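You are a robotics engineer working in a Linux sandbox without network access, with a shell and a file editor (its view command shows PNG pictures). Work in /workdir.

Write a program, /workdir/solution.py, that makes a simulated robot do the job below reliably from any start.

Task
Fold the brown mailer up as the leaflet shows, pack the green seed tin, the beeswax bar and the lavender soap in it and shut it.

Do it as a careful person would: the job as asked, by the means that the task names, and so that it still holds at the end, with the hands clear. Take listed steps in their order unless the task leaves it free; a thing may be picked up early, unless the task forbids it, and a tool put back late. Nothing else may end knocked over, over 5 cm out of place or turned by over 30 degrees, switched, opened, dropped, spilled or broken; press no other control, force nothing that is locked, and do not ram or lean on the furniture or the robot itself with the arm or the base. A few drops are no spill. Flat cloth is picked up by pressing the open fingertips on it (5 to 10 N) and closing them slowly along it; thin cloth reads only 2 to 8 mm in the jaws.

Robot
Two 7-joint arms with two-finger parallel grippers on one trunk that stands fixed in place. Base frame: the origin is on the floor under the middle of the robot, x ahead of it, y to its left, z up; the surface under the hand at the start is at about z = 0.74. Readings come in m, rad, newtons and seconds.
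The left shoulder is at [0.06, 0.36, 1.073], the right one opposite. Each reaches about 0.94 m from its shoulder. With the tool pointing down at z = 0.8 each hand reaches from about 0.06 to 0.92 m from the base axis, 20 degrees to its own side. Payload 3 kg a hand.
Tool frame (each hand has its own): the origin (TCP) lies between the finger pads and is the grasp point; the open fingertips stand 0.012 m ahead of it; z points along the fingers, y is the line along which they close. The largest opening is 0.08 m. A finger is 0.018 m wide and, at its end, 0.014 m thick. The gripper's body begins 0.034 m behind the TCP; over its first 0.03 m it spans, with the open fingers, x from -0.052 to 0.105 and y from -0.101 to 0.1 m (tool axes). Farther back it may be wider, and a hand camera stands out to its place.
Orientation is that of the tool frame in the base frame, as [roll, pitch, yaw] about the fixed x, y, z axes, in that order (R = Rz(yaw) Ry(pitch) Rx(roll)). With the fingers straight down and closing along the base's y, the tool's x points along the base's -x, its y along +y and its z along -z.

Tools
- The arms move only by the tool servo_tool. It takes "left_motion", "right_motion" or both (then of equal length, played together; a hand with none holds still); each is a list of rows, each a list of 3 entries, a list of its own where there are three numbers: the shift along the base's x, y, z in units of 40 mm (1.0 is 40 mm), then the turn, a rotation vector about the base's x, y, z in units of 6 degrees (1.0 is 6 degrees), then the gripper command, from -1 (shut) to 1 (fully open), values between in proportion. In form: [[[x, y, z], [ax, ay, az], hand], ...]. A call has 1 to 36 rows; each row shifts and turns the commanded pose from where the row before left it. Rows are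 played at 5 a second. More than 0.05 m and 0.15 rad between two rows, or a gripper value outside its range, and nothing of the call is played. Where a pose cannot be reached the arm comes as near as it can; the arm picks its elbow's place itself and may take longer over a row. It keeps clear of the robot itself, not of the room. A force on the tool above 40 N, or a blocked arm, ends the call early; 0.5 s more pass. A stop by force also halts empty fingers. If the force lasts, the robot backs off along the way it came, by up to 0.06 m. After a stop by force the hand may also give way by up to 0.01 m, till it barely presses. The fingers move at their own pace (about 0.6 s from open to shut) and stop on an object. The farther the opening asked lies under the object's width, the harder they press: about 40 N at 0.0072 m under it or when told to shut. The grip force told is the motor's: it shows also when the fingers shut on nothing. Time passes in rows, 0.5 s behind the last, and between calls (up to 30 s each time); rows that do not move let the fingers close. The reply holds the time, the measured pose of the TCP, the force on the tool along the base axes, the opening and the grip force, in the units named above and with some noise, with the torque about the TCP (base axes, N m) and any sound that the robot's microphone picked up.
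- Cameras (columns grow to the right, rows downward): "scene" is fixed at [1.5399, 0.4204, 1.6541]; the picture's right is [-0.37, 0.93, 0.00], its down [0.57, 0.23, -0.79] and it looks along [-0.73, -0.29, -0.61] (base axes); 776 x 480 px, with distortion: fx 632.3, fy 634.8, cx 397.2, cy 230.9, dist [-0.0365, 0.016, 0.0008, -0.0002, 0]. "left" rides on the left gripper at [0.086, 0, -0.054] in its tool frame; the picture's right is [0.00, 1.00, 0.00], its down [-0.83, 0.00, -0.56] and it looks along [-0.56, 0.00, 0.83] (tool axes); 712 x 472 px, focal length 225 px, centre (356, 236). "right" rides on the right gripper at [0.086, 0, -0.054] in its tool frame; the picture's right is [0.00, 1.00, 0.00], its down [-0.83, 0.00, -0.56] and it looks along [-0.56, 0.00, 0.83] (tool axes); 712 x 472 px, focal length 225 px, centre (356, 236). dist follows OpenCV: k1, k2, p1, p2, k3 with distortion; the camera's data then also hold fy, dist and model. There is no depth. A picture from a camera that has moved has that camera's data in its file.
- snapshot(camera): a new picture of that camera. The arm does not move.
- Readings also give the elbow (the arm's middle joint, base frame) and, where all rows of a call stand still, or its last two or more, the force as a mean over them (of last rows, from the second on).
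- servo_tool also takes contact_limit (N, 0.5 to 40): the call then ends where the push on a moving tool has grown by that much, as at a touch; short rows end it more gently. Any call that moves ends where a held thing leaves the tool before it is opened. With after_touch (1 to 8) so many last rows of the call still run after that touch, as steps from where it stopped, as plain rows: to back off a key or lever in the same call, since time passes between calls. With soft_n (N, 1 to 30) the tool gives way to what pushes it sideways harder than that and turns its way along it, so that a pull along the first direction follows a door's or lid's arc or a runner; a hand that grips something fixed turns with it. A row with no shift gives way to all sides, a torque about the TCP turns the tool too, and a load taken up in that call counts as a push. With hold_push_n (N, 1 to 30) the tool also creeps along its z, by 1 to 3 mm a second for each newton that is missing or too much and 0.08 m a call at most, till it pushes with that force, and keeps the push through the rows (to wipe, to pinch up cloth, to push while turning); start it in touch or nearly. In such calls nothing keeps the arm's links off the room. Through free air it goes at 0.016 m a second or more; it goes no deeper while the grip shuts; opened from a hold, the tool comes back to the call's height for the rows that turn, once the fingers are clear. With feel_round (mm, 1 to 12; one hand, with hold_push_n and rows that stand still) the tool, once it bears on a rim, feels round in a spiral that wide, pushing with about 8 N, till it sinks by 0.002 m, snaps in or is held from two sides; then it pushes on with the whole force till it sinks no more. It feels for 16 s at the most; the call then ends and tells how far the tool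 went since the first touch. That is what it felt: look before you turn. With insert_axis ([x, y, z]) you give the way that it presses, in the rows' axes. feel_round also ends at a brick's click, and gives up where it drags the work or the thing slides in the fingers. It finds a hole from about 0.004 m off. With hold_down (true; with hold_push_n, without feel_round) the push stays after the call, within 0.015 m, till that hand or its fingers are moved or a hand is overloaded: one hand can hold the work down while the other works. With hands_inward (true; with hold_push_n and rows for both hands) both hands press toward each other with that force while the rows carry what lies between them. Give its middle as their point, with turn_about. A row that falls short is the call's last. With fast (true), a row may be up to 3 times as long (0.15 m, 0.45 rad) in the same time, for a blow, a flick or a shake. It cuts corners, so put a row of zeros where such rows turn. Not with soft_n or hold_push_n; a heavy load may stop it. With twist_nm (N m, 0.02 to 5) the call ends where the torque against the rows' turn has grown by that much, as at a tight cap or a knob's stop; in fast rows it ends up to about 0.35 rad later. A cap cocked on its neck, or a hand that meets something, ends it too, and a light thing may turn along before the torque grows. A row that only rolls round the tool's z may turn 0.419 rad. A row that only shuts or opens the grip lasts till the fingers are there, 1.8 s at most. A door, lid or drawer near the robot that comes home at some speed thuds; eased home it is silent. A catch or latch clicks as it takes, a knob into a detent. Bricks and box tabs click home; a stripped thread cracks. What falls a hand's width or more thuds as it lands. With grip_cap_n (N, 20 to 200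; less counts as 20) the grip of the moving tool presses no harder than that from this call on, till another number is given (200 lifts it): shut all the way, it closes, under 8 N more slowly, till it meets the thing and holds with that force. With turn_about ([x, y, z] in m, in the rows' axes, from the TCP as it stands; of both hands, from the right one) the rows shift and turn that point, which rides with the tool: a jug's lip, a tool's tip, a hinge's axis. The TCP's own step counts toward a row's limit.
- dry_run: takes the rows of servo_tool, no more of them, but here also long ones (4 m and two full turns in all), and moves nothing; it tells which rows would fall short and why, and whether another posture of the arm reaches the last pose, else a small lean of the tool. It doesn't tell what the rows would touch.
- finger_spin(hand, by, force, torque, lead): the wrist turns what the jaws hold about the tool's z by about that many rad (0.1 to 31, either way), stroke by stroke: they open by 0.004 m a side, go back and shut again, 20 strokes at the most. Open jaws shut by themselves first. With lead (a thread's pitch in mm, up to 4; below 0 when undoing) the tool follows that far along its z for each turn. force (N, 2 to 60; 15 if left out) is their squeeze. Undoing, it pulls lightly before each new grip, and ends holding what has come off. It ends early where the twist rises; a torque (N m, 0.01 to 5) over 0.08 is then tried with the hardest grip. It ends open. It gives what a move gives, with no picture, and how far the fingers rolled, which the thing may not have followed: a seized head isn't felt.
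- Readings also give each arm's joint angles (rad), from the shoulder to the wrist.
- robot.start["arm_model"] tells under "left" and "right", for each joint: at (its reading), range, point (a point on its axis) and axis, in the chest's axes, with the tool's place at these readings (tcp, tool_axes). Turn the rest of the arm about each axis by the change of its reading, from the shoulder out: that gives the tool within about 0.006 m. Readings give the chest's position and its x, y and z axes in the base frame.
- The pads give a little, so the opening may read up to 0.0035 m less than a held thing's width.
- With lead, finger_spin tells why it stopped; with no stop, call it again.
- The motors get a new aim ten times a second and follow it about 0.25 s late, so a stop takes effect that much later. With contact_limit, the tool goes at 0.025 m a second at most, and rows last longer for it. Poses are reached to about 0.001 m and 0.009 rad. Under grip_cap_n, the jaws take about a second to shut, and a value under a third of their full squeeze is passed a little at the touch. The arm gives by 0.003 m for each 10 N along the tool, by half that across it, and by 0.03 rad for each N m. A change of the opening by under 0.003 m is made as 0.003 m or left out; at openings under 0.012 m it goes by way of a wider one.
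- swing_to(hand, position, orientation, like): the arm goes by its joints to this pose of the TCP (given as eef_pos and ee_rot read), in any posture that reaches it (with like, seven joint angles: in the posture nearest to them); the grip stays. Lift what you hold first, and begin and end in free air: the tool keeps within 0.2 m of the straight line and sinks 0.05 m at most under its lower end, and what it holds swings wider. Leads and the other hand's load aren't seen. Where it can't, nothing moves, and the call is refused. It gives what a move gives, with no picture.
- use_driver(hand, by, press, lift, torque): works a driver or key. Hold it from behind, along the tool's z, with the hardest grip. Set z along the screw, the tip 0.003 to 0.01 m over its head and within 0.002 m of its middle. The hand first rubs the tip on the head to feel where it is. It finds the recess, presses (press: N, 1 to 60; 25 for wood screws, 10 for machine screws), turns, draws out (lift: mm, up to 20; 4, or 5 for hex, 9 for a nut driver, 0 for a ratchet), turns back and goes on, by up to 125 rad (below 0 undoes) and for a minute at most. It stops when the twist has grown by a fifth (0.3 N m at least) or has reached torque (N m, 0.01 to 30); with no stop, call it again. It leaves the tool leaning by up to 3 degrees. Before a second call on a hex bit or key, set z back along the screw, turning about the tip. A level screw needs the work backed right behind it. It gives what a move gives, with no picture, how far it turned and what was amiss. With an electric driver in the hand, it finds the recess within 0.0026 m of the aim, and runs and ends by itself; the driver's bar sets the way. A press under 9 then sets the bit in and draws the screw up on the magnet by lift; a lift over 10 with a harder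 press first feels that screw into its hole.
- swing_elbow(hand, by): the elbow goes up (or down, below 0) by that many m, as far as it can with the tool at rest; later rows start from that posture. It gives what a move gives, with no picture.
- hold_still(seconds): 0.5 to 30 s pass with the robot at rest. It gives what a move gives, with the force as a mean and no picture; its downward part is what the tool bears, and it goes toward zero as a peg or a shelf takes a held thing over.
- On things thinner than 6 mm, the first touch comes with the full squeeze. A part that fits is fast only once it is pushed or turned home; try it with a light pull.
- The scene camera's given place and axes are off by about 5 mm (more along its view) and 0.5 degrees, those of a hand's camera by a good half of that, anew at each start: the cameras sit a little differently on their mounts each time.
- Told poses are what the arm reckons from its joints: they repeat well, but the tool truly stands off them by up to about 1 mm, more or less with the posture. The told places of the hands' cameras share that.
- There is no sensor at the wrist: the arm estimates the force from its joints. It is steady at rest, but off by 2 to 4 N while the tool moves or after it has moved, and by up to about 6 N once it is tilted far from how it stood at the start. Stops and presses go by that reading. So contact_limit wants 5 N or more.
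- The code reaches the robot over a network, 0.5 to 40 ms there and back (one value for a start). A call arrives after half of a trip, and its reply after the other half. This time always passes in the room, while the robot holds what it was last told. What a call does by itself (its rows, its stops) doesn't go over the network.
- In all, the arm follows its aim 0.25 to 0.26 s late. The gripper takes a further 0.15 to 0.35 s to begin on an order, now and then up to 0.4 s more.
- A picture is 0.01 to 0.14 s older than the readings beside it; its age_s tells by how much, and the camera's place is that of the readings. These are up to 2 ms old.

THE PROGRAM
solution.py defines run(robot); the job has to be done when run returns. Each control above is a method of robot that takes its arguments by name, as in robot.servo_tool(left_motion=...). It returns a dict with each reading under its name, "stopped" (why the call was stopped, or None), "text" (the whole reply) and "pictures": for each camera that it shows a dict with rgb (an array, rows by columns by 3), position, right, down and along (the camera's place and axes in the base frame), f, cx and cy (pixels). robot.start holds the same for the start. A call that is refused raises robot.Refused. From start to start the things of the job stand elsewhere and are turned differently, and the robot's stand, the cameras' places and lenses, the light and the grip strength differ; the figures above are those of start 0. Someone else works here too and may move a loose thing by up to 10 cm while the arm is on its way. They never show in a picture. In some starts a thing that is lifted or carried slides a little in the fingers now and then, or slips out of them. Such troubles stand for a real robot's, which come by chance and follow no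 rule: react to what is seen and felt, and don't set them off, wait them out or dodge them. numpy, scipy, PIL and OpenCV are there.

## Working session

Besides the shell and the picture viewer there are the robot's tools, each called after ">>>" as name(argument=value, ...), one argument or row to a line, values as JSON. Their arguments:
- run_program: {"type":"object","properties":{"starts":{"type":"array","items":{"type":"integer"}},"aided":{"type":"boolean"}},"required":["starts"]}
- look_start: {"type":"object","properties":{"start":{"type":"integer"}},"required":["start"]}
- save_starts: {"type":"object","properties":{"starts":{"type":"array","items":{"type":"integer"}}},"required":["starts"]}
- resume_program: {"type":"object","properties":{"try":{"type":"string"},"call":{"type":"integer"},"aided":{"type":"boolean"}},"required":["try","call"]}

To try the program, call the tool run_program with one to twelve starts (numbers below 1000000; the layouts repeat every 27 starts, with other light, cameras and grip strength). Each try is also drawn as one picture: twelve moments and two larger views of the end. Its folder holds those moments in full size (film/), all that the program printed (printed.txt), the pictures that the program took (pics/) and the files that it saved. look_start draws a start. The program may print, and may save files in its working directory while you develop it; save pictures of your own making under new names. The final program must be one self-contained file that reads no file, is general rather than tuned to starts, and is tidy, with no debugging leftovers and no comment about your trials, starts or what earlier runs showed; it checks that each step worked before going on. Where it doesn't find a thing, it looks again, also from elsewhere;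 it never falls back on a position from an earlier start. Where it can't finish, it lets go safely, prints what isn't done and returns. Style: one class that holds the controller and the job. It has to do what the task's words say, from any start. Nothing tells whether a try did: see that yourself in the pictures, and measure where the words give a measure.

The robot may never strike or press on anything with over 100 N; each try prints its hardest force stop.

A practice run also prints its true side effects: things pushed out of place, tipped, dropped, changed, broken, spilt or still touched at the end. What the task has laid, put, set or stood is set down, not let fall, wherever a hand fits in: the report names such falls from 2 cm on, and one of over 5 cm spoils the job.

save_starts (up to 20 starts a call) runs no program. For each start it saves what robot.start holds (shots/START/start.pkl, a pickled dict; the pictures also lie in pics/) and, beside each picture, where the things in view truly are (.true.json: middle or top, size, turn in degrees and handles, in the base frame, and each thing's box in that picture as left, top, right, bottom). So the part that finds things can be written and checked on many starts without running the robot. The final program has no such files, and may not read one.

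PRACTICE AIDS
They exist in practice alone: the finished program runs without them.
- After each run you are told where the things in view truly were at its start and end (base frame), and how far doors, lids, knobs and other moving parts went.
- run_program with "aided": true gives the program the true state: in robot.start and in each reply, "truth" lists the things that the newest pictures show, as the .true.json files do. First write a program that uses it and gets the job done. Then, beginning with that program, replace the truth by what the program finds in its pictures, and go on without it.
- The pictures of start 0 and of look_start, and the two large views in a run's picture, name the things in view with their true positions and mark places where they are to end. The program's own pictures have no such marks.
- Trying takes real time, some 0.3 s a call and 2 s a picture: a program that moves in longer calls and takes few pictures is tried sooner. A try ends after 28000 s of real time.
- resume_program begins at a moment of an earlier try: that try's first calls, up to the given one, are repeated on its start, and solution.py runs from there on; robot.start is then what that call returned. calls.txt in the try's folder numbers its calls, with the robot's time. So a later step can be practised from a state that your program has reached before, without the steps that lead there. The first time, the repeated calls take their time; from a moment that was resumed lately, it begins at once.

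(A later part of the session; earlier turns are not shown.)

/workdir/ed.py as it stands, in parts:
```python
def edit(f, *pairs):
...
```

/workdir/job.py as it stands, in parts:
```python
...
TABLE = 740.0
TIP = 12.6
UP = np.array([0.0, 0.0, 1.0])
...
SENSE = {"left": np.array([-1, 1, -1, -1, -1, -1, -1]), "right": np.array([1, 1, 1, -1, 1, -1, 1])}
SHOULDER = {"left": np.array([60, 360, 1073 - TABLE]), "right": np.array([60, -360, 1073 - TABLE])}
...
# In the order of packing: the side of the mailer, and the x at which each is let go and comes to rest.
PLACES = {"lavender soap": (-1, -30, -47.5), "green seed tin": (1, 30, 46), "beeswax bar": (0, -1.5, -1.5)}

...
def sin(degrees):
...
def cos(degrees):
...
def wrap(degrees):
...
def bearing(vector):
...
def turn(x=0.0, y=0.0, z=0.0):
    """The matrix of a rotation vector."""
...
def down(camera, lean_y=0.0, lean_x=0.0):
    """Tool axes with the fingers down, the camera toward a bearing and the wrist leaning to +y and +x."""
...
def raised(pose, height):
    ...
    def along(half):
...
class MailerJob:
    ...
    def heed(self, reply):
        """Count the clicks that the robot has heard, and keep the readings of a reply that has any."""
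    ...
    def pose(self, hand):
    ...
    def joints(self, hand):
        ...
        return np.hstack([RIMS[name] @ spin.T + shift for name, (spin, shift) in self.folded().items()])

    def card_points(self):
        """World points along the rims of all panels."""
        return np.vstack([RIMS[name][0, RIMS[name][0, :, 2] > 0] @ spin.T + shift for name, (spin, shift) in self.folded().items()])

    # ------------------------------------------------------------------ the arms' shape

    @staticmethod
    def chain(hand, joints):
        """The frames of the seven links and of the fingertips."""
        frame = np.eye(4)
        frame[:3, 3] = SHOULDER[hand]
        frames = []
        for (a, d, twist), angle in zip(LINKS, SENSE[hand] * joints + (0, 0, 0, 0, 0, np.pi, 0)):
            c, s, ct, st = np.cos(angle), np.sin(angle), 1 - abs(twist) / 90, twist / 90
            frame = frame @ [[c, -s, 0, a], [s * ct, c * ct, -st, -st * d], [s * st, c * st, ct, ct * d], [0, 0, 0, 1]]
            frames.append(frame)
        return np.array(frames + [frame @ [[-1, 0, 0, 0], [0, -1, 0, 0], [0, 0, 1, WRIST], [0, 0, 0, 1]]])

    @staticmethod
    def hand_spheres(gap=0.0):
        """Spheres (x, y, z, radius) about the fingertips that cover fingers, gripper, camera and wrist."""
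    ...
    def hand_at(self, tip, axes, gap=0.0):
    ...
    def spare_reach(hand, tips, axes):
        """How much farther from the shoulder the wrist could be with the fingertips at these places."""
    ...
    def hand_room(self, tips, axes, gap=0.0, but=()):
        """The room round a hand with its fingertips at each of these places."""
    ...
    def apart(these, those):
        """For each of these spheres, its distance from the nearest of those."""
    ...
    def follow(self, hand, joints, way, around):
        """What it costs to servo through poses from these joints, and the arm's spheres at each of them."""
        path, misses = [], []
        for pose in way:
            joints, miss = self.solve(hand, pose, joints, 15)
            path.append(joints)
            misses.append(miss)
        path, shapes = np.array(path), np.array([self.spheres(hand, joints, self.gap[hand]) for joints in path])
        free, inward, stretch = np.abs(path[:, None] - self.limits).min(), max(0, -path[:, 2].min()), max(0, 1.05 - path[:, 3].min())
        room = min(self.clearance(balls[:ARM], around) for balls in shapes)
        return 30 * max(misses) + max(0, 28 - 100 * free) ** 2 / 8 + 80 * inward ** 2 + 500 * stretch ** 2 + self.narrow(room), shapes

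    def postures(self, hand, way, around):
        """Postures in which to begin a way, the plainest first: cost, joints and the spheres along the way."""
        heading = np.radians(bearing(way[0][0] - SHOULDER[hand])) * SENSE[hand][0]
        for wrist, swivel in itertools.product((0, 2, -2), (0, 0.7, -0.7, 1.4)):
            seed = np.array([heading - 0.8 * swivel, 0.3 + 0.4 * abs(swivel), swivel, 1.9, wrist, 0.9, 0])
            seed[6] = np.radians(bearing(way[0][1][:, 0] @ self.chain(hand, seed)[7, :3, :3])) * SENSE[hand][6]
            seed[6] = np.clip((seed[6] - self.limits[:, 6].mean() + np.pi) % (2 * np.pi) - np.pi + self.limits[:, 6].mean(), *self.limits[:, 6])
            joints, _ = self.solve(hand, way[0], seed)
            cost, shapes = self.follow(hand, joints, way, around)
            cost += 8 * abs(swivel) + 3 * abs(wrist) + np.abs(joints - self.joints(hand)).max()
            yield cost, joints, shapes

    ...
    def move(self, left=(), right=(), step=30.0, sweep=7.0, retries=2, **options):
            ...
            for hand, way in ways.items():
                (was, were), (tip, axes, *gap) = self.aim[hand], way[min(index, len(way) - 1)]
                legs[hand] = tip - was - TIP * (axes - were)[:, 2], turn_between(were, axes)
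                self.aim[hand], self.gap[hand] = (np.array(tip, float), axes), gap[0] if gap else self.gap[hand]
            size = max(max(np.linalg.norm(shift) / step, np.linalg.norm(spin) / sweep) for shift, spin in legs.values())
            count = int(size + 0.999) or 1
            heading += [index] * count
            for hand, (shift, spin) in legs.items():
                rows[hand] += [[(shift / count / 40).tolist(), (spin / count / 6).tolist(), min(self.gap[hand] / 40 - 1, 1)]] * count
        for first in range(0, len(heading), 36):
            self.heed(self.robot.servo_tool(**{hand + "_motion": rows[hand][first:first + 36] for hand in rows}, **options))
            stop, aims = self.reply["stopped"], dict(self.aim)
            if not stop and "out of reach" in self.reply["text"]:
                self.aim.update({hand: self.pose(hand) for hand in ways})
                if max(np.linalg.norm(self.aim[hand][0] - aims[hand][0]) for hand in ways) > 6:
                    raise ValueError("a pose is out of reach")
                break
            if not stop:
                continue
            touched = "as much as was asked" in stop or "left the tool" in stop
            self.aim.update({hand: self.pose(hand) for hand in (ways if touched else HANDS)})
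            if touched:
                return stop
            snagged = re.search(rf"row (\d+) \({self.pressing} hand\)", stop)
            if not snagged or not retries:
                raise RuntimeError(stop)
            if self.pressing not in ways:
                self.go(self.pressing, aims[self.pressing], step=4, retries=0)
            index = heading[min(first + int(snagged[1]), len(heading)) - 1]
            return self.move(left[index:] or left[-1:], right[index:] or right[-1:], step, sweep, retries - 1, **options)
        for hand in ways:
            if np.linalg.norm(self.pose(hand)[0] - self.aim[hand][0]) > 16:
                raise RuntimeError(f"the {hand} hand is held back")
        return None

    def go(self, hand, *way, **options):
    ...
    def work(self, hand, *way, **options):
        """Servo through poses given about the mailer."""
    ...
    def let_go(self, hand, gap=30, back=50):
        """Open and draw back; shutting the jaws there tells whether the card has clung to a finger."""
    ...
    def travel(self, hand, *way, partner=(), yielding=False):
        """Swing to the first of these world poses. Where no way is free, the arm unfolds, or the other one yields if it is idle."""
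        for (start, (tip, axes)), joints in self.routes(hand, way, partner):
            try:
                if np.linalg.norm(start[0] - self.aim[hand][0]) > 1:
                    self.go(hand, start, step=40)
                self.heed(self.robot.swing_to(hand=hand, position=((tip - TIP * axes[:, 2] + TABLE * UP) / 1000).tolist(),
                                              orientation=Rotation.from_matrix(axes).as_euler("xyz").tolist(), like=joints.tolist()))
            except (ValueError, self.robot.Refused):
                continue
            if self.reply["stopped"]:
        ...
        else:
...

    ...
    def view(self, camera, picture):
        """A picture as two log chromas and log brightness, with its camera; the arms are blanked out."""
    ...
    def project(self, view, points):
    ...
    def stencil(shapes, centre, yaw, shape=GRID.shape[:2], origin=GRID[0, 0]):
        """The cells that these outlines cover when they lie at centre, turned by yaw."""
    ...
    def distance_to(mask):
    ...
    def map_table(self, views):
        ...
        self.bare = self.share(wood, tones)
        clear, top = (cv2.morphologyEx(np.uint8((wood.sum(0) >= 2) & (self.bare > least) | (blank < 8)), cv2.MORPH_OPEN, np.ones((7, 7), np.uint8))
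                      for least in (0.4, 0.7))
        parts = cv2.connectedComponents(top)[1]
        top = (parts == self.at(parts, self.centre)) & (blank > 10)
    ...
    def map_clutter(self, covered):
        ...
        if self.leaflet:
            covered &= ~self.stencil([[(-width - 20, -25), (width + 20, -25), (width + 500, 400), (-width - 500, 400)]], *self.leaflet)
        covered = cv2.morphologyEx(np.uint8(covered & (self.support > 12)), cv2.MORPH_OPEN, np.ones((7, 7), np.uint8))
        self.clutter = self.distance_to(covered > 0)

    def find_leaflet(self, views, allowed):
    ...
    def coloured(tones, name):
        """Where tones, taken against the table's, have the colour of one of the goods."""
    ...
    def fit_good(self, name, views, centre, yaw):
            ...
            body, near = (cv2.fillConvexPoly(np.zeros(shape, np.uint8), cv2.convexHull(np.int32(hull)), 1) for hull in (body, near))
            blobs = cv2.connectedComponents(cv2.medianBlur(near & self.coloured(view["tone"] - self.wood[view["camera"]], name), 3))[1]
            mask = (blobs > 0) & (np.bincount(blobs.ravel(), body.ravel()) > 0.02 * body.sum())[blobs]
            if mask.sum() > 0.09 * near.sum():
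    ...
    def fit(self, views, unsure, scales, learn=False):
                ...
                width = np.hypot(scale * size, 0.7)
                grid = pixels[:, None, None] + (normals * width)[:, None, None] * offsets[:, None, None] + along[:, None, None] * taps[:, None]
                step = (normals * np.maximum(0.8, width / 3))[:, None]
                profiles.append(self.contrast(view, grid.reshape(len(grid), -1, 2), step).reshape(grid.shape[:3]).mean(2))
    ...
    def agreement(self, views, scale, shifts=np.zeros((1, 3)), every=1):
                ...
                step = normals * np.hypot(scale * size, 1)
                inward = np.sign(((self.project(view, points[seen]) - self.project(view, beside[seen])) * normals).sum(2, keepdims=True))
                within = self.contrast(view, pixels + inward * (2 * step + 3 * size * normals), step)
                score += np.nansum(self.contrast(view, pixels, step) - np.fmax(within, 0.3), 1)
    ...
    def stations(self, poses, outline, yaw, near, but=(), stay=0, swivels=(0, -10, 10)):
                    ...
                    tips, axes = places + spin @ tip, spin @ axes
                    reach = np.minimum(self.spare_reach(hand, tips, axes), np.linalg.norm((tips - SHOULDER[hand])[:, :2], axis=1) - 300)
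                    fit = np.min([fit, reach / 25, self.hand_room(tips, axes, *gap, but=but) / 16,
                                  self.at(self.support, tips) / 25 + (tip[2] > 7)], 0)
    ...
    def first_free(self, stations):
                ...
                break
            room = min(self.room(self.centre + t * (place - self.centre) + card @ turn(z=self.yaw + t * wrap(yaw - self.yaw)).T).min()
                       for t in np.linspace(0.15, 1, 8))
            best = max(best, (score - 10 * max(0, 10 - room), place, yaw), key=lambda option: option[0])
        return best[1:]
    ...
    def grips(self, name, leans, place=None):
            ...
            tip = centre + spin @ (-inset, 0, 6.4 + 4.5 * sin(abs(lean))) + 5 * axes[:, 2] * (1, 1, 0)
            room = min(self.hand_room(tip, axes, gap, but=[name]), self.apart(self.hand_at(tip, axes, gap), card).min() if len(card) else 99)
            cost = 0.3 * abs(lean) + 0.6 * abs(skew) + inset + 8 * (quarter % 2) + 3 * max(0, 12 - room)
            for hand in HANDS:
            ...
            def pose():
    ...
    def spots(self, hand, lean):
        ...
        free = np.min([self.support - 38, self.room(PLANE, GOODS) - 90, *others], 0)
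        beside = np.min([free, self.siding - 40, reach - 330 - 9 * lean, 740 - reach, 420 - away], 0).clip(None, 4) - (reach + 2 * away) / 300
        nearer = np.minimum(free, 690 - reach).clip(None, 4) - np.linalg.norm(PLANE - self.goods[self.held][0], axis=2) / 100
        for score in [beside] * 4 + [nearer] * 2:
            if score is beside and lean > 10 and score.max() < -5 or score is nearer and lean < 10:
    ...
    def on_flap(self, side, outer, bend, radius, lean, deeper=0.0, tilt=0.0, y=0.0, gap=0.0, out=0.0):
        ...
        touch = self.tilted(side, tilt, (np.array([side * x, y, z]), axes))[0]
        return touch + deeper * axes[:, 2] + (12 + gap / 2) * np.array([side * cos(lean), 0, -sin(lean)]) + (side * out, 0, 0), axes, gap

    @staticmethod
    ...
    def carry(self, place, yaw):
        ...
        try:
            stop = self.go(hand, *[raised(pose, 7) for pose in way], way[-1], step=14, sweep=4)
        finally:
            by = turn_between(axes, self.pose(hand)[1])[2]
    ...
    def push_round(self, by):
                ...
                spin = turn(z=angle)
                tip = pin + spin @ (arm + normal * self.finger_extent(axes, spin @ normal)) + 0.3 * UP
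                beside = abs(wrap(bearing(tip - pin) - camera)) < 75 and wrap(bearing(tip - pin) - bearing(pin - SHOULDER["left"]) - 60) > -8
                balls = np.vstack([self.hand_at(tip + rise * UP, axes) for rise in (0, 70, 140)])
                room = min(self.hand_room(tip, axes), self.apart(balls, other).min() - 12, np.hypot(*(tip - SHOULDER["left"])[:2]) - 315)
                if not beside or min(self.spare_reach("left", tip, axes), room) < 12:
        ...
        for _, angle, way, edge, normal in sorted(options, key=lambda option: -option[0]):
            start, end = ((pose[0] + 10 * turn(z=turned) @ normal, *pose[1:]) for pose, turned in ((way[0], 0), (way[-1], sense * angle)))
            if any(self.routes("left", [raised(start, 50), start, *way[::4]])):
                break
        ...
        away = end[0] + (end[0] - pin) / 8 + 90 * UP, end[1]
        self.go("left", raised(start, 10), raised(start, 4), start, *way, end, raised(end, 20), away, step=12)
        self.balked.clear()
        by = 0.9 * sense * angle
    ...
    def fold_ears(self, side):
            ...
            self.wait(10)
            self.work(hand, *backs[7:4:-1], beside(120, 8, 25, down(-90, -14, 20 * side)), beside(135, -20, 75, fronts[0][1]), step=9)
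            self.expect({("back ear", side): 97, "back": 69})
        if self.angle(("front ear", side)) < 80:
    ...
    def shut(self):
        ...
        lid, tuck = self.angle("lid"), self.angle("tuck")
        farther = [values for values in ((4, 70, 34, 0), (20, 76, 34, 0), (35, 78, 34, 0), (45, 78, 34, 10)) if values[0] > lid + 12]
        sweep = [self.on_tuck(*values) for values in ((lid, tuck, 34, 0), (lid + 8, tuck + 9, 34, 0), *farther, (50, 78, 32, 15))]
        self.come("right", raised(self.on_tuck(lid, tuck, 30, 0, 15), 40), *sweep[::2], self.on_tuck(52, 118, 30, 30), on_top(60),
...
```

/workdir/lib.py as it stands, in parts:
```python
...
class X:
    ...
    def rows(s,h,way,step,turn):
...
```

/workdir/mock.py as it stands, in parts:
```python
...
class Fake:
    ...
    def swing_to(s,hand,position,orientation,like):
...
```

```bash
cd /workdir && cat > /tmp/e1.py <<'E'
from ed import edit
edit("src/a_head.py",
 ('''PLACES = {"lavender soap": (-1, -30, -47.5), "green seed tin": (1, 30, 46), "beeswax bar": (0, -1.5, -1.5)}''',
  '''PLACES = {"green seed tin": (1, 30, 46), "beeswax bar": (-1, -33, -50.5), "lavender soap": (0, -4.5, -4.5)}'''))
edit("src/b_core.py",
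 ('''        free, inward, stretch = np.abs(path[:, None] - self.limits).min(), max(0, -path[:, 2].min()), max(0, 1.05 - path[:, 3].min())
''','''        cramped = max(0, 28 - 100 * np.abs(path[:, None] - self.limits).min())
        inward, stretch = max(0, -path[:, 2].min()), max(0, 1.05 - path[:, 3].min())
'''),
 ('''30 * max(misses) + max(0, 28 - 100 * free) ** 2 / 8 +''','''30 * max(misses) + cramped ** 2 / 8 +'''),
 ('''* SENSE[hand][0]
        for wrist''','''* SENSE[hand][0]
        middle = self.limits[:, 6].mean()
        for wrist'''),
 ('''np.clip((seed[6] - self.limits[:, 6].mean() + np.pi) % (2 * np.pi) - np.pi + self.limits[:, 6].mean(), *self.limits[:, 6])''',
  '''np.clip((seed[6] - middle + np.pi) % (2 * np.pi) - np.pi + middle, *self.limits[:, 6])'''),
 ('''                rows[hand] += [[(shift / count / 40).tolist(), (spin / count / 6).tolist(), min(self.gap[hand] / 40 - 1, 1)]] * count
''','''                jaws = min(self.gap[hand] / 40 - 1, 1)
                rows[hand] += [[(shift / count / 40).tolist(), (spin / count / 6).tolist(), jaws]] * count
'''),
 ('''                self.heed(self.robot.swing_to(hand=hand, position=((tip - TIP * axes[:, 2] + TABLE * UP) / 1000).tolist(),
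                                              orientation=Rotation.from_matrix(axes).as_euler("xyz").tolist(), like=joints.tolist()))
''','''                position = ((tip - TIP * axes[:, 2] + TABLE * UP) / 1000).tolist()
                orientation = Rotation.from_matrix(axes).as_euler("xyz").tolist()
                self.heed(self.robot.swing_to(hand=hand, position=position, orientation=orientation, like=joints.tolist()))
'''))
edit("src/c_see.py",
 ('''        clear, top = (cv2.morphologyEx(np.uint8((wood.sum(0) >= 2) & (self.bare > least) | (blank < 8)), cv2.MORPH_OPEN, np.ones((7, 7), np.uint8))
                      for least in (0.4, 0.7))
''','''        clear, top = (self.solid((wood.sum(0) >= 2) & (self.bare > least) | (blank < 8)) for least in (0.4, 0.7))
'''),
 ('''            covered &= ~self.stencil([[(-width - 20, -25), (width + 20, -25), (width + 500, 400), (-width - 500, 400)]], *self.leaflet)
        covered = cv2.morphologyEx(np.uint8(covered & (self.support > 12)), cv2.MORPH_OPEN, np.ones((7, 7), np.uint8))
        self.clutter = self.distance_to(covered > 0)
''','''            hidden = [(-width - 20, -25), (width + 20, -25), (width + 500, 400), (-width - 500, 400)]
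            covered &= ~self.stencil([hidden], *self.leaflet)
        self.clutter = self.distance_to(self.solid(covered & (self.support > 12)) > 0)
'''),
 ('''    @staticmethod
    def at(field''','''    @staticmethod
    def solid(mask):
        """A mask without its specks and threads."""
        return cv2.morphologyEx(np.uint8(mask), cv2.MORPH_OPEN, np.ones((7, 7), np.uint8))

    @staticmethod
    def at(field'''),
 ('''            blobs = cv2.connectedComponents(cv2.medianBlur(near & self.coloured(view["tone"] - self.wood[view["camera"]], name), 3))[1]
''','''            tinted = near & self.coloured(view["tone"] - self.wood[view["camera"]], name)
            blobs = cv2.connectedComponents(cv2.medianBlur(tinted, 3))[1]
'''))
edit("src/d_track.py",
 ('''                grid = pixels[:, None, None] + (normals * width)[:, None, None] * offsets[:, None, None] + along[:, None, None] * taps[:, None]
''','''                across = (normals * width)[:, None, None] * offsets[:, None, None]
                grid = pixels[:, None, None] + across + along[:, None, None] * taps[:, None]
'''),
 ('''                inward = np.sign(((self.project(view, points[seen]) - self.project(view, beside[seen])) * normals).sum(2, keepdims=True))
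''','''                inward = self.project(view, points[seen]) - self.project(view, beside[seen])
                inward = np.sign((inward * normals).sum(2, keepdims=True))
'''))
edit("src/e_goods.py",
 ('''                    reach = np.minimum(self.spare_reach(hand, tips, axes), np.linalg.norm((tips - SHOULDER[hand])[:, :2], axis=1) - 300)
''','''                    outward = np.linalg.norm((tips - SHOULDER[hand])[:, :2], axis=1)
                    reach = np.minimum(self.spare_reach(hand, tips, axes), outward - 300)
'''),
 ('''            room = min(self.room(self.centre + t * (place - self.centre) + card @ turn(z=self.yaw + t * wrap(yaw - self.yaw)).T).min()
                       for t in np.linspace(0.15, 1, 8))
''','''            shift, by = place - self.centre, wrap(yaw - self.yaw)
            room = min(self.room(self.centre + t * shift + card @ turn(z=self.yaw + t * by).T).min() for t in np.linspace(0.15, 1, 8))
'''.replace("room = min(self.room(self.centre + t * shift + card @ turn(z=self.yaw + t * by).T).min() for t in np.linspace(0.15, 1, 8))","room = min(self.room(self.centre + t * shift + card @ turn(z=self.yaw + t * by).T).min()\n                       for t in np.linspace(0.15, 1, 8))")),
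 ('''            room = min(self.hand_room(tip, axes, gap, but=[name]), self.apart(self.hand_at(tip, axes, gap), card).min() if len(card) else 99)
''','''            from_card = self.apart(self.hand_at(tip, axes, gap), card).min() if len(card) else np.inf
            room = min(self.hand_room(tip, axes, gap, but=[name]), from_card)
'''),
 ('''        beside = np.min([free, self.siding - 40, reach - 330 - 9 * lean, 740 - reach, 420 - away], 0).clip(None, 4) - (reach + 2 * away) / 300
''','''        beside = np.min([free, self.siding - 40, reach - 330 - 9 * lean, 740 - reach, 420 - away], 0)
        beside = beside.clip(None, 4) - (reach + 2 * away) / 300
'''))
edit("src/f_fold.py",
 ('''        return touch + deeper * axes[:, 2] + (12 + gap / 2) * np.array([side * cos(lean), 0, -sin(lean)]) + (side * out, 0, 0), axes, gap
''','''        behind = (12 + gap / 2) * np.array([side * cos(lean), 0, -sin(lean)])
        return touch + behind + deeper * axes[:, 2] + (side * out, 0, 0), axes, gap
'''),
 ('''spin @ normal)) + 0.3 * UP
                beside = abs(wrap(bearing(tip - pin) - camera)) < 75 and wrap(bearing(tip - pin) - bearing(pin - SHOULDER["left"]) - 60) > -8
''','''spin @ normal)) + 0.6 * UP
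                spoke, outward = bearing(tip - pin), np.hypot(*(tip - SHOULDER["left"])[:2])
                beside = abs(wrap(spoke - camera)) < 75 and wrap(spoke - bearing(pin - SHOULDER["left"]) - 60) > -8
'''),
 ('''.min() - 12, np.hypot(*(tip - SHOULDER["left"])[:2]) - 315)''','''.min() - 12, outward - 315)'''),
 ('''            start, end = ((pose[0] + 10 * turn(z=turned) @ normal, *pose[1:]) for pose, turned in ((way[0], 0), (way[-1], sense * angle)))
''','''            start = way[0][0] + 10 * normal, *way[0][1:]
            end = way[-1][0] + 10 * turn(z=sense * angle) @ normal, *way[-1][1:]
'''),
 ('''        self.go("left", raised(start, 10), raised(start, 4), start, *way, end, raised(end, 20), away, step=12)
''','''        self.go("left", raised(start, 10), raised(start, 4), step=12)
        self.go("left", start, *way, end, step=7)
        self.go("left", raised(end, 20), away, step=12)
'''),
 ('''            stop = self.go(hand, *[raised(pose, 7) for pose in way], way[-1], step=14, sweep=4)
''','''            stop = self.go(hand, *[raised(pose, 7) for pose in way], step=14, sweep=4)
'''),
 ('''            raise RuntimeError(stop)
        self.let_go(hand)

    # ------------------------------------------------------------------ laying''','''            raise RuntimeError(stop)
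        self.go(hand, way[-1], step=2, contact_limit=8)
        self.let_go(hand)

    # ------------------------------------------------------------------ laying'''),
 ('''            self.work(hand, *backs[7:4:-1], beside(120, 8, 25, down(-90, -14, 20 * side)), beside(135, -20, 75, fronts[0][1]), step=9)
''','''            away = beside(120, 8, 25, down(-90, -14, 20 * side)), beside(135, -20, 75, fronts[0][1])
            self.work(hand, *backs[7:4:-1], *away, step=9)
'''),
 ('''        farther = [values for values in ((4, 70, 34, 0), (20, 76, 34, 0), (35, 78, 34, 0), (45, 78, 34, 10)) if values[0] > lid + 12]
''','''        stages = (4, 70, 34, 0), (20, 76, 34, 0), (35, 78, 34, 0), (45, 78, 34, 10)
        farther = [values for values in stages if values[0] > lid + 12]
'''))
E
PYTHONPATH=.:$PYTHONPATH python3 /tmp/e1.py && ./mkdev.sh "" None 99 6 && awk 'length>132{print FILENAME": "FNR": "length"\n"$0}' src/*.py; python3 -m pyflakes job.py 2>&1 | head; timeout 500 python3 mock.py 22 2>&1 | tail -5
```

```text
python3.13: No module named pyflakes
22 == calls 412 looks 55 robot 972s cpu 15s
```

>>> run_program(
  starts=[54,55,56,57,58,59,61,62,63,66,68,76],
  aided=true,
)

```text
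start 54: the program ran to its end; ended at 1096 s after 648 calls; force stops 0; side effects: none; picture: runs/077_start54/film.png
truly, at the start (base frame, m): brown mailer middle [0.638, -0.013, 0.741], turned 174.0 degrees; green seed tin middle [0.896, -0.129, 0.748], turned -173.0 degrees; brown mailer inside top [0.637, -0.017, 0.743], turned 174.0 degrees; beeswax bar middle [0.81, -0.166, 0.748], turned -101.0 degrees; lavender soap middle [0.43, 0.097, 0.749], turned -162.0 degrees; mailer leaflet middle [0.482, -0.362, 0.873], turned 177.0 degrees; brown mailer tuck flap middle [0.615, -0.246, 0.741], turned to -0.0 degrees (shut 90.0, open 0.0); brown mailer right lid wing middle [0.519, -0.161, 0.741], turned to 0.0 degrees (shut 90.0, open 0.0); brown mailer lid middle [0.622, -0.171, 0.741], turned to -0.0 degrees (shut 90.0, open 0.0); brown mailer right front ear middle [0.533, 0.077, 0.741], turned to -0.0 degrees (shut 90.0, open 0.0); brown mailer front wall middle [0.645, 0.067, 0.741], turned to 0.0 degrees (shut 90.0, open 0.0); brown mailer right back ear middle [0.518, -0.08, 0.741], turned to 0.0 degrees (shut 90.0, open 0.0); brown mailer back wall middle [0.63, -0.093, 0.741], turned to -0.0 degrees (shut 90.0, open 0.0); brown mailer left lid wing middle [0.724, -0.182, 0.741], turned to 0.0 degrees (shut 90.0, open 0.0); brown mailer left front ear middle [0.757, 0.055, 0.741], turned to -0.0 degrees (shut 90.0, open 0.0); brown mailer right outer wall middle [0.516, -0.001, 0.741], turned to -0.0 degrees (shut 90.0, open 0.0)
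truly, at the end (base frame, m): brown mailer middle [0.56, 0.036, 0.741], turned 1.0 degrees; mailer leaflet middle [0.482, -0.362, 0.873], turned 177.0 degrees; brown mailer left wall top middle [0.47, 0.034, 0.799], turned to 91.7 degrees (shut 90.0, open 0.0); brown mailer back wall middle [0.559, 0.087, 0.771], turned to 90.6 degrees (shut 90.0, open 0.0); brown mailer lid middle [0.56, 0.037, 0.798], turned to 91.5 degrees (shut 90.0, open 0.0); brown mailer front wall middle [0.561, -0.016, 0.77], turned to 89.2 degrees (shut 90.0, open 0.0); brown mailer tuck flap middle [0.561, -0.013, 0.77], turned to 88.0 degrees (shut 90.0, open 0.0); brown mailer left lid wing middle [0.479, 0.035, 0.777], turned to 93.8 degrees (shut 90.0, open 0.0); brown mailer left inner wall middle [0.474, 0.034, 0.771], turned to 87.6 degrees (shut 90.0, open 0.0); brown mailer left outer wall middle [0.467, 0.034, 0.771], turned to 89.5 degrees (shut 90.0, open 0.0); brown mailer right wall top middle [0.65, 0.038, 0.8], turned to 89.7 degrees (shut 90.0, open 0.0); brown mailer right inner wall middle [0.646, 0.038, 0.771], turned to 89.5 degrees (shut 90.0, open 0.0); brown mailer right outer wall middle [0.654, 0.038, 0.771], turned to 89.5 degrees (shut 90.0, open 0.0)
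truly, parts that move: brown mailer tuck flap turns from 90 (shut) to 0 (open) degrees: -0 at the start, -2 to 116.7 on the way, 88 at the end; brown mailer right lid wing turns from 90 (shut) to 0 (open) degrees: 0 at the start, -1 to 156.8 on the way, 93.3 at the end; brown mailer lid turns from 90 (shut) to 0 (open) degrees: -0 at the start, -46.7 to 91.5 on the way, 91.5 at the end; brown mailer right front ear turns from 90 (shut) to 0 (open) degrees: -0 at the start, -18.9 to 164 on the way, 89.4 at the end; brown mailer front wall turns from 90 (shut) to 0 (open) degrees: 0 at the start, -0.1 to 144.8 on the way, 89.2 at the end; brown mailer right back ear turns from 90 (shut) to 0 (open) degrees: 0 at the start, -47.2 to 161.2 on the way, 89.5 at the end; brown mailer back wall turns from 90 (shut) to 0 (open) degrees: -0 at the start, -0 to 152.9 on the way, 90.6 at the end; brown mailer left lid wing turns from 90 (shut) to 0 (open) degrees: 0 at the start, 0 to 157.3 on the way, 93.8 at the end
The mailer is folded, packed and shut.

start 55: the program ran to its end; ended at 1081 s after 626 calls; force stops 1, the hardest at 40 N; side effects: none; picture: runs/077_start55/film.png
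truly, at the start (base frame, m): brown mailer middle [0.607, -0.03, 0.741], turned 135.0 degrees; green seed tin middle [0.809, 0.01, 0.748], turned -3.0 degrees; brown mailer inside top [0.604, -0.032, 0.743], turned 135.0 degrees; beeswax bar middle [0.854, -0.142, 0.748], turned -111.0 degrees; lavender soap middle [0.304, -0.028, 0.749], turned 96.0 degrees; mailer leaflet middle [0.632, -0.379, 0.873], turned 176.0 degrees; brown mailer right front ear middle [0.583, 0.106, 0.741], turned to -0.0 degrees (shut 90.0, open 0.0); brown mailer right inner wall middle [0.475, 0.102, 0.741], turned to -0.0 degrees (shut 90.0, open 0.0); brown mailer right wall top middle [0.497, 0.08, 0.741], turned to -0.0 degrees (shut 90.0, open 0.0); brown mailer right outer wall middle [0.52, 0.057, 0.741], turned to -0.0 degrees (shut 90.0, open 0.0); brown mailer left lid wing middle [0.567, -0.215, 0.741], turned to 0.0 degrees (shut 90.0, open 0.0); brown mailer left back ear middle [0.631, -0.165, 0.741], turned to 0.0 degrees (shut 90.0, open 0.0); brown mailer lid middle [0.494, -0.142, 0.741], turned to -0.0 degrees (shut 90.0, open 0.0); brown mailer tuck flap middle [0.441, -0.196, 0.741], turned to -0.0 degrees (shut 90.0, open 0.0); brown mailer back wall middle [0.55, -0.087, 0.741], turned to -0.0 degrees (shut 90.0, open 0.0); brown mailer front wall middle [0.664, 0.027, 0.741], turned to 0.0 degrees (shut 90.0, open 0.0)
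truly, at the end (base frame, m): brown mailer middle [0.562, 0.035, 0.741], turned 0.0 degrees; brown mailer left wall top middle [0.472, 0.036, 0.8], turned to 89.2 degrees (shut 90.0, open 0.0); brown mailer back wall middle [0.563, 0.086, 0.771], turned to 90.6 degrees (shut 90.0, open 0.0); brown mailer front wall middle [0.562, -0.017, 0.77], turned to 89.3 degrees (shut 90.0, open 0.0); brown mailer lid middle [0.562, 0.036, 0.798], turned to 91.5 degrees (shut 90.0, open 0.0); brown mailer tuck flap middle [0.562, -0.014, 0.77], turned to 88.0 degrees (shut 90.0, open 0.0); mailer leaflet middle [0.632, -0.379, 0.873], turned 176.0 degrees; brown mailer left inner wall middle [0.476, 0.036, 0.771], turned to 90.1 degrees (shut 90.0, open 0.0); brown mailer left outer wall middle [0.469, 0.036, 0.771], turned to 89.5 degrees (shut 90.0, open 0.0); brown mailer right wall top middle [0.652, 0.034, 0.8], turned to 87.4 degrees (shut 90.0, open 0.0); brown mailer right lid wing middle [0.643, 0.036, 0.777], turned to 93.0 degrees (shut 90.0, open 0.0); brown mailer right inner wall middle [0.649, 0.034, 0.772], turned to 91.9 degrees (shut 90.0, open 0.0); brown mailer right outer wall middle [0.656, 0.034, 0.771], turned to 89.5 degrees (shut 90.0, open 0.0)
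truly, parts that move: brown mailer right front ear turns from 90 (shut) to 0 (open) degrees: -0 at the start, -27.8 to 161 on the way, 89.4 at the end; brown mailer right inner wall turns from 90 (shut) to 0 (open) degrees: -0 at the start, -0 to 109 on the way, 91.9 at the end; brown mailer right wall top turns from 90 (shut) to 0 (open) degrees: -0 at the start, -0.1 to 98.9 on the way, 87.4 at the end; brown mailer right outer wall turns from 90 (shut) to 0 (open) degrees: -0 at the start, -0 to 90.6 on the way, 89.5 at the end; brown mailer left lid wing turns from 90 (shut) to 0 (open) degrees: 0 at the start, 0 to 156 on the way, 93 at the end; brown mailer left back ear turns from 90 (shut) to 0 (open) degrees: 0 at the start, -40.1 to 163.2 on the way, 89.5 at the end; brown mailer lid turns from 90 (shut) to 0 (open) degrees: -0 at the start, -51.8 to 91.5 on the way, 91.5 at the end; brown mailer tuck flap turns from 90 (shut) to 0 (open) degrees: -0 at the start, -1.5 to 117.2 on the way, 88 at the end
The mailer is folded, packed and shut.

start 56: the program ran to its end; ended at 1104 s after 653 calls; force stops 1, the hardest at 40 N; side effects: none; picture: runs/077_start56/film.png
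truly, at the start (base frame, m): brown mailer middle [0.541, 0.109, 0.741], turned 174.0 degrees; green seed tin middle [0.789, -0.007, 0.748], turned -174.0 degrees; brown mailer inside top [0.54, 0.105, 0.743], turned 174.0 degrees; beeswax bar middle [0.888, 0.147, 0.748], turned 100.0 degrees; lavender soap middle [0.35, -0.038, 0.749], turned -101.0 degrees; mailer leaflet middle [0.503, -0.322, 0.873], turned -172.0 degrees; brown mailer tuck flap middle [0.515, -0.124, 0.741], turned to -0.0 degrees (shut 90.0, open 0.0); brown mailer lid middle [0.523, -0.049, 0.741], turned to -0.0 degrees (shut 90.0, open 0.0); brown mailer left lid wing middle [0.626, -0.061, 0.741], turned to 0.0 degrees (shut 90.0, open 0.0); brown mailer front wall middle [0.55, 0.189, 0.741], turned to 0.0 degrees (shut 90.0, open 0.0); brown mailer right lid wing middle [0.421, -0.038, 0.741], turned to 0.0 degrees (shut 90.0, open 0.0); brown mailer back wall middle [0.532, 0.029, 0.741], turned to -0.0 degrees (shut 90.0, open 0.0); brown mailer right front ear middle [0.438, 0.2, 0.741], turned to -0.0 degrees (shut 90.0, open 0.0); brown mailer left front ear middle [0.661, 0.176, 0.741], turned to -0.0 degrees (shut 90.0, open 0.0); brown mailer left back ear middle [0.644, 0.018, 0.741], turned to 0.0 degrees (shut 90.0, open 0.0); brown mailer right back ear middle [0.42, 0.043, 0.741], turned to 0.0 degrees (shut 90.0, open 0.0)
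truly, at the end (base frame, m): brown mailer middle [0.562, 0.09, 0.741], turned 0.0 degrees; mailer leaflet middle [0.503, -0.322, 0.873], turned -172.0 degrees; brown mailer left wall top middle [0.472, 0.091, 0.8], turned to 90.1 degrees (shut 90.0, open 0.0); brown mailer back wall middle [0.562, 0.142, 0.771], turned to 90.4 degrees (shut 90.0, open 0.0); brown mailer lid middle [0.562, 0.092, 0.798], turned to 91.5 degrees (shut 90.0, open 0.0); brown mailer front wall middle [0.561, 0.039, 0.77], turned to 89.2 degrees (shut 90.0, open 0.0); brown mailer tuck flap middle [0.561, 0.042, 0.771], turned to 88.0 degrees (shut 90.0, open 0.0); brown mailer left inner wall middle [0.475, 0.091, 0.771], turned to 89.2 degrees (shut 90.0, open 0.0); brown mailer left outer wall middle [0.468, 0.091, 0.771], turned to 89.5 degrees (shut 90.0, open 0.0); brown mailer right wall top middle [0.652, 0.09, 0.8], turned to 87.7 degrees (shut 90.0, open 0.0); brown mailer right lid wing middle [0.643, 0.091, 0.777], turned to 92.5 degrees (shut 90.0, open 0.0); brown mailer right inner wall middle [0.648, 0.09, 0.772], turned to 91.6 degrees (shut 90.0, open 0.0); brown mailer right outer wall middle [0.655, 0.09, 0.771], turned to 89.5 degrees (shut 90.0, open 0.0)
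truly, parts that move: brown mailer tuck flap turns from 90 (shut) to 0 (open) degrees: -0 at the start, -0.9 to 115.2 on the way, 88 at the end; brown mailer lid turns from 90 (shut) to 0 (open) degrees: -0 at the start, -46.1 to 91.5 on the way, 91.5 at the end; brown mailer left lid wing turns from 90 (shut) to 0 (open) degrees: 0 at the start, -0.6 to 157.4 on the way, 93.7 at the end; brown mailer front wall turns from 90 (shut) to 0 (open) degrees: 0 at the start, 0 to 145.6 on the way, 89.2 at the end; brown mailer right lid wing turns from 90 (shut) to 0 (open) degrees: 0 at the start, -1.9 to 155.4 on the way, 92.5 at the end; brown mailer back wall turns from 90 (shut) to 0 (open) degrees: -0 at the start, -0 to 154.2 on the way, 90.4 at the end; brown mailer right front ear turns from 90 (shut) to 0 (open) degrees: -0 at the start, -20.9 to 165.7 on the way, 89.5 at the end; brown mailer left front ear turns from 90 (shut) to 0 (open) degrees: -0 at the start, -20.9 to 161.3 on the way, 89.4 at the end
The mailer is folded, packed and shut.

start 57: the program ran to its end; ended at 999 s after 571 calls; force stops 1, the hardest at 40 N; side effects: none; picture: runs/077_start57/film.png
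truly, at the start (base frame, m): brown mailer middle [0.541, -0.034, 0.741], turned -46.0 degrees; green seed tin middle [0.839, 0.044, 0.748], turned 88.0 degrees; brown mailer inside top [0.544, -0.032, 0.743], turned -46.0 degrees; beeswax bar middle [0.805, -0.041, 0.748], turned -89.0 degrees; lavender soap middle [0.287, -0.095, 0.749], turned 170.0 degrees; mailer leaflet middle [0.562, -0.351, 0.873], turned -178.0 degrees; brown mailer right front ear middle [0.562, -0.17, 0.741], turned to -0.0 degrees (shut 90.0, open 0.0); brown mailer left lid wing middle [0.585, 0.151, 0.741], turned to 0.0 degrees (shut 90.0, open 0.0); brown mailer right wall top middle [0.649, -0.146, 0.741], turned to -0.0 degrees (shut 90.0, open 0.0); brown mailer right inner wall middle [0.67, -0.169, 0.741], turned to -0.0 degrees (shut 90.0, open 0.0); brown mailer right outer wall middle [0.626, -0.123, 0.741], turned to -0.0 degrees (shut 90.0, open 0.0); brown mailer front wall middle [0.484, -0.09, 0.741], turned to 0.0 degrees (shut 90.0, open 0.0); brown mailer left back ear middle [0.521, 0.102, 0.741], turned to 0.0 degrees (shut 90.0, open 0.0); brown mailer lid middle [0.656, 0.076, 0.741], turned to -0.0 degrees (shut 90.0, open 0.0); brown mailer tuck flap middle [0.711, 0.128, 0.741], turned to -0.0 degrees (shut 90.0, open 0.0); brown mailer back wall middle [0.6, 0.022, 0.741], turned to -0.0 degrees (shut 90.0, open 0.0)
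truly, at the end (base frame, m): brown mailer middle [0.559, 0.091, 0.741], turned 0.0 degrees; brown mailer left wall top middle [0.469, 0.09, 0.8], turned to 90.3 degrees (shut 90.0, open 0.0); brown mailer back wall middle [0.559, 0.142, 0.771], turned to 90.1 degrees (shut 90.0, open 0.0); mailer leaflet middle [0.562, -0.351, 0.873], turned -178.0 degrees; brown mailer lid middle [0.559, 0.092, 0.798], turned to 91.5 degrees (shut 90.0, open 0.0); brown mailer front wall middle [0.56, 0.039, 0.77], turned to 89.2 degrees (shut 90.0, open 0.0); brown mailer tuck flap middle [0.56, 0.042, 0.771], turned to 88.0 degrees (shut 90.0, open 0.0); brown mailer left inner wall middle [0.473, 0.09, 0.771], turned to 89.0 degrees (shut 90.0, open 0.0); brown mailer left outer wall middle [0.466, 0.09, 0.771], turned to 89.5 degrees (shut 90.0, open 0.0); brown mailer right wall top middle [0.65, 0.091, 0.8], turned to 89.7 degrees (shut 90.0, open 0.0); brown mailer right lid wing middle [0.64, 0.092, 0.777], turned to 94.1 degrees (shut 90.0, open 0.0); brown mailer right inner wall middle [0.646, 0.091, 0.771], turned to 89.6 degrees (shut 90.0, open 0.0); brown mailer right outer wall middle [0.653, 0.091, 0.771], turned to 89.5 degrees (shut 90.0, open 0.0)
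truly, parts that move: brown mailer right front ear turns from 90 (shut) to 0 (open) degrees: -0 at the start, -24.8 to 162.5 on the way, 89.4 at the end; brown mailer left lid wing turns from 90 (shut) to 0 (open) degrees: 0 at the start, -0.2 to 156.9 on the way, 93.5 at the end; brown mailer right wall top turns from 90 (shut) to 0 (open) degrees: -0 at the start, -0 to 98.9 on the way, 89.7 at the end; brown mailer right inner wall turns from 90 (shut) to 0 (open) degrees: -0 at the start, -0 to 108.9 on the way, 89.6 at the end; brown mailer right outer wall turns from 90 (shut) to 0 (open) degrees: -0 at the start, -0 to 90.7 on the way, 89.5 at the end; brown mailer front wall turns from 90 (shut) to 0 (open) degrees: 0 at the start, 0 to 147 on the way, 89.2 at the end; brown mailer left back ear turns from 90 (shut) to 0 (open) degrees: 0 at the start, -49.8 to 163.7 on the way, 89.4 at the end; brown mailer lid turns from 90 (shut) to 0 (open) degrees: -0 at the start, -43.9 to 91.5 on the way, 91.5 at the end
The mailer is folded, packed and shut.

start 58: the program ran to its end; ended at 1054 s after 620 calls; force stops 0; side effects: none; picture: runs/077_start58/film.png
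truly, at the start (base frame, m): brown mailer middle [0.632, 0.202, 0.741], turned -95.0 degrees; green seed tin middle [0.825, 0.456, 0.748], turned -132.0 degrees; brown mailer inside top [0.636, 0.201, 0.743], turned -95.0 degrees; beeswax bar middle [0.713, 0.502, 0.748], turned 57.0 degrees; lavender soap middle [0.784, -0.059, 0.749], turned -104.0 degrees; brown mailer right inner wall middle [0.617, 0.016, 0.741], turned to -0.0 degrees (shut 90.0, open 0.0); brown mailer right front ear middle [0.544, 0.096, 0.741], turned to -0.0 degrees (shut 90.0, open 0.0); brown mailer right wall top middle [0.619, 0.047, 0.741], turned to -0.0 degrees (shut 90.0, open 0.0); brown mailer right outer wall middle [0.622, 0.079, 0.741], turned to -0.0 degrees (shut 90.0, open 0.0); brown mailer left front ear middle [0.562, 0.32, 0.741], turned to -0.0 degrees (shut 90.0, open 0.0); brown mailer right back ear middle [0.701, 0.083, 0.741], turned to 0.0 degrees (shut 90.0, open 0.0); brown mailer front wall middle [0.552, 0.208, 0.741], turned to 0.0 degrees (shut 90.0, open 0.0); brass wing nut middle [0.628, 0.585, 0.764], turned -90.0 degrees; brown mailer left inner wall middle [0.647, 0.387, 0.741], turned to -0.0 degrees (shut 90.0, open 0.0); oak stave middle [0.612, 0.667, 0.8], turned -180.0 degrees; brown mailer left wall top middle [0.644, 0.356, 0.741], turned to -0.0 degrees (shut 90.0, open 0.0)
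truly, at the end (base frame, m): brown mailer left wall top middle [0.567, 0.004, 0.8], turned to 89.6 degrees (shut 90.0, open 0.0); brown mailer left lid wing middle [0.576, 0.006, 0.778], turned to 92.9 degrees (shut 90.0, open 0.0); brown mailer back wall middle [0.656, 0.057, 0.771], turned to 90.1 degrees (shut 90.0, open 0.0); brown mailer lid middle [0.657, 0.007, 0.799], turned to 90.2 degrees (shut 90.0, open 0.0); brown mailer left outer wall middle [0.563, 0.004, 0.771], turned to 89.5 degrees (shut 90.0, open 0.0); brown mailer tuck flap middle [0.657, -0.043, 0.773], turned to 89.3 degrees (shut 90.0, open 0.0); brown mailer front wall middle [0.657, -0.046, 0.77], turned to 89.8 degrees (shut 90.0, open 0.0); brown mailer right wall top middle [0.747, 0.007, 0.8], turned to 89.2 degrees (shut 90.0, open 0.0); brown mailer right inner wall middle [0.743, 0.006, 0.771], turned to 90.1 degrees (shut 90.0, open 0.0); brown mailer right outer wall middle [0.75, 0.007, 0.771], turned to 89.5 degrees (shut 90.0, open 0.0)
truly, parts that move: brown mailer right inner wall turns from 90 (shut) to 0 (open) degrees: -0 at the start, -0 to 108.9 on the way, 90.1 at the end; brown mailer right front ear turns from 90 (shut) to 0 (open) degrees: -0 at the start, -20.1 to 163.8 on the way, 89.4 at the end; brown mailer right wall top turns from 90 (shut) to 0 (open) degrees: -0 at the start, -0 to 98.8 on the way, 89.2 at the end; brown mailer right outer wall turns from 90 (shut) to 0 (open) degrees: -0 at the start, -0 to 90.6 on the way, 89.5 at the end; brown mailer left front ear turns from 90 (shut) to 0 (open) degrees: -0 at the start, -20.1 to 164.4 on the way, 89.4 at the end; brown mailer right back ear turns from 90 (shut) to 0 (open) degrees: 0 at the start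, -34.4 to 161.7 on the way, 89.5 at the end; brown mailer front wall turns from 90 (shut) to 0 (open) degrees: 0 at the start, 0 to 145.3 on the way, 89.8 at the end; brown mailer left inner wall turns from 90 (shut) to 0 (open) degrees: -0 at the start, -0.5 to 109.3 on the way, 89.7 at the end
The mailer is folded, packed and shut.

start 59: the program ran to its end; ended at 1167 s after 685 calls; force stops 3, the hardest at 40 N; side effects: none; picture: runs/077_start59/film.png
truly, at the start (base frame, m): brown mailer middle [0.7, 0.003, 0.741], turned 104.0 degrees; green seed tin middle [0.863, 0.087, 0.748], turned -116.0 degrees; brown mailer inside top [0.696, 0.002, 0.743], turned 104.0 degrees; beeswax bar middle [0.889, -0.113, 0.748], turned -174.0 degrees; lavender soap middle [0.322, 0.147, 0.749], turned 72.0 degrees; mailer leaflet middle [0.519, -0.369, 0.873], turned -179.0 degrees; brown mailer left lid wing middle [0.57, -0.136, 0.741], turned to 0.0 degrees (shut 90.0, open 0.0); brown mailer right inner wall middle [0.654, 0.184, 0.741], turned to -0.0 degrees (shut 90.0, open 0.0); brown mailer left back ear middle [0.65, -0.125, 0.741], turned to 0.0 degrees (shut 90.0, open 0.0); brown mailer right lid wing middle [0.519, 0.064, 0.741], turned to 0.0 degrees (shut 90.0, open 0.0); brown mailer right back ear middle [0.595, 0.093, 0.741], turned to 0.0 degrees (shut 90.0, open 0.0); brown mailer right wall top middle [0.662, 0.153, 0.741], turned to -0.0 degrees (shut 90.0, open 0.0); brown mailer left inner wall middle [0.745, -0.178, 0.741], turned to -0.0 degrees (shut 90.0, open 0.0); brown mailer left wall top middle [0.738, -0.147, 0.741], turned to -0.0 degrees (shut 90.0, open 0.0); brown mailer right outer wall middle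 [0.67, 0.122, 0.741], turned to -0.0 degrees (shut 90.0, open 0.0); brown mailer left outer wall middle [0.73, -0.116, 0.741], turned to -0.0 degrees (shut 90.0, open 0.0)
truly, at the end (base frame, m): brown mailer middle [0.562, 0.077, 0.741], turned 0.0 degrees; brown mailer left wall top middle [0.472, 0.076, 0.8], turned to 89.3 degrees (shut 90.0, open 0.0); mailer leaflet middle [0.519, -0.369, 0.873], turned -179.0 degrees; brown mailer back wall middle [0.562, 0.128, 0.771], turned to 90.7 degrees (shut 90.0, open 0.0); brown mailer lid middle [0.562, 0.078, 0.798], turned to 91.5 degrees (shut 90.0, open 0.0); brown mailer front wall middle [0.562, 0.025, 0.77], turned to 89.4 degrees (shut 90.0, open 0.0); brown mailer tuck flap middle [0.562, 0.028, 0.77], turned to 88.0 degrees (shut 90.0, open 0.0); brown mailer left inner wall middle [0.475, 0.076, 0.771], turned to 90.0 degrees (shut 90.0, open 0.0); brown mailer left outer wall middle [0.468, 0.076, 0.771], turned to 89.5 degrees (shut 90.0, open 0.0); brown mailer right wall top middle [0.652, 0.077, 0.8], turned to 89.7 degrees (shut 90.0, open 0.0); brown mailer right lid wing middle [0.643, 0.078, 0.777], turned to 93.3 degrees (shut 90.0, open 0.0); brown mailer right inner wall middle [0.648, 0.077, 0.771], turned to 89.6 degrees (shut 90.0, open 0.0); brown mailer right outer wall middle [0.655, 0.077, 0.771], turned to 89.5 degrees (shut 90.0, open 0.0)
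truly, parts that move: brown mailer left lid wing turns from 90 (shut) to 0 (open) degrees: 0 at the start, -0.1 to 157.8 on the way, 94.1 at the end; brown mailer right inner wall turns from 90 (shut) to 0 (open) degrees: -0 at the start, -0 to 108.7 on the way, 89.6 at the end; brown mailer left back ear turns from 90 (shut) to 0 (open) degrees: 0 at the start, -47.1 to 165.3 on the way, 89.4 at the end; brown mailer right lid wing turns from 90 (shut) to 0 (open) degrees: 0 at the start, -1.2 to 156.9 on the way, 93.3 at the end; brown mailer right back ear turns from 90 (shut) to 0 (open) degrees: 0 at the start, -47.1 to 165.5 on the way, 89.5 at the end; brown mailer right wall top turns from 90 (shut) to 0 (open) degrees: -0 at the start, -0.1 to 99 on the way, 89.7 at the end; brown mailer left inner wall turns from 90 (shut) to 0 (open) degrees: -0 at the start, -0 to 109.4 on the way, 90 at the end; brown mailer left wall top turns from 90 (shut) to 0 (open) degrees: -0 at the start, -0 to 97.7 on the way, 89.3 at the end
laying the blank out: stopped in row 3 (left hand): the force on the tool passed its limit at 40 N (the readings are from after the stop); the commanded pose is now the measured one
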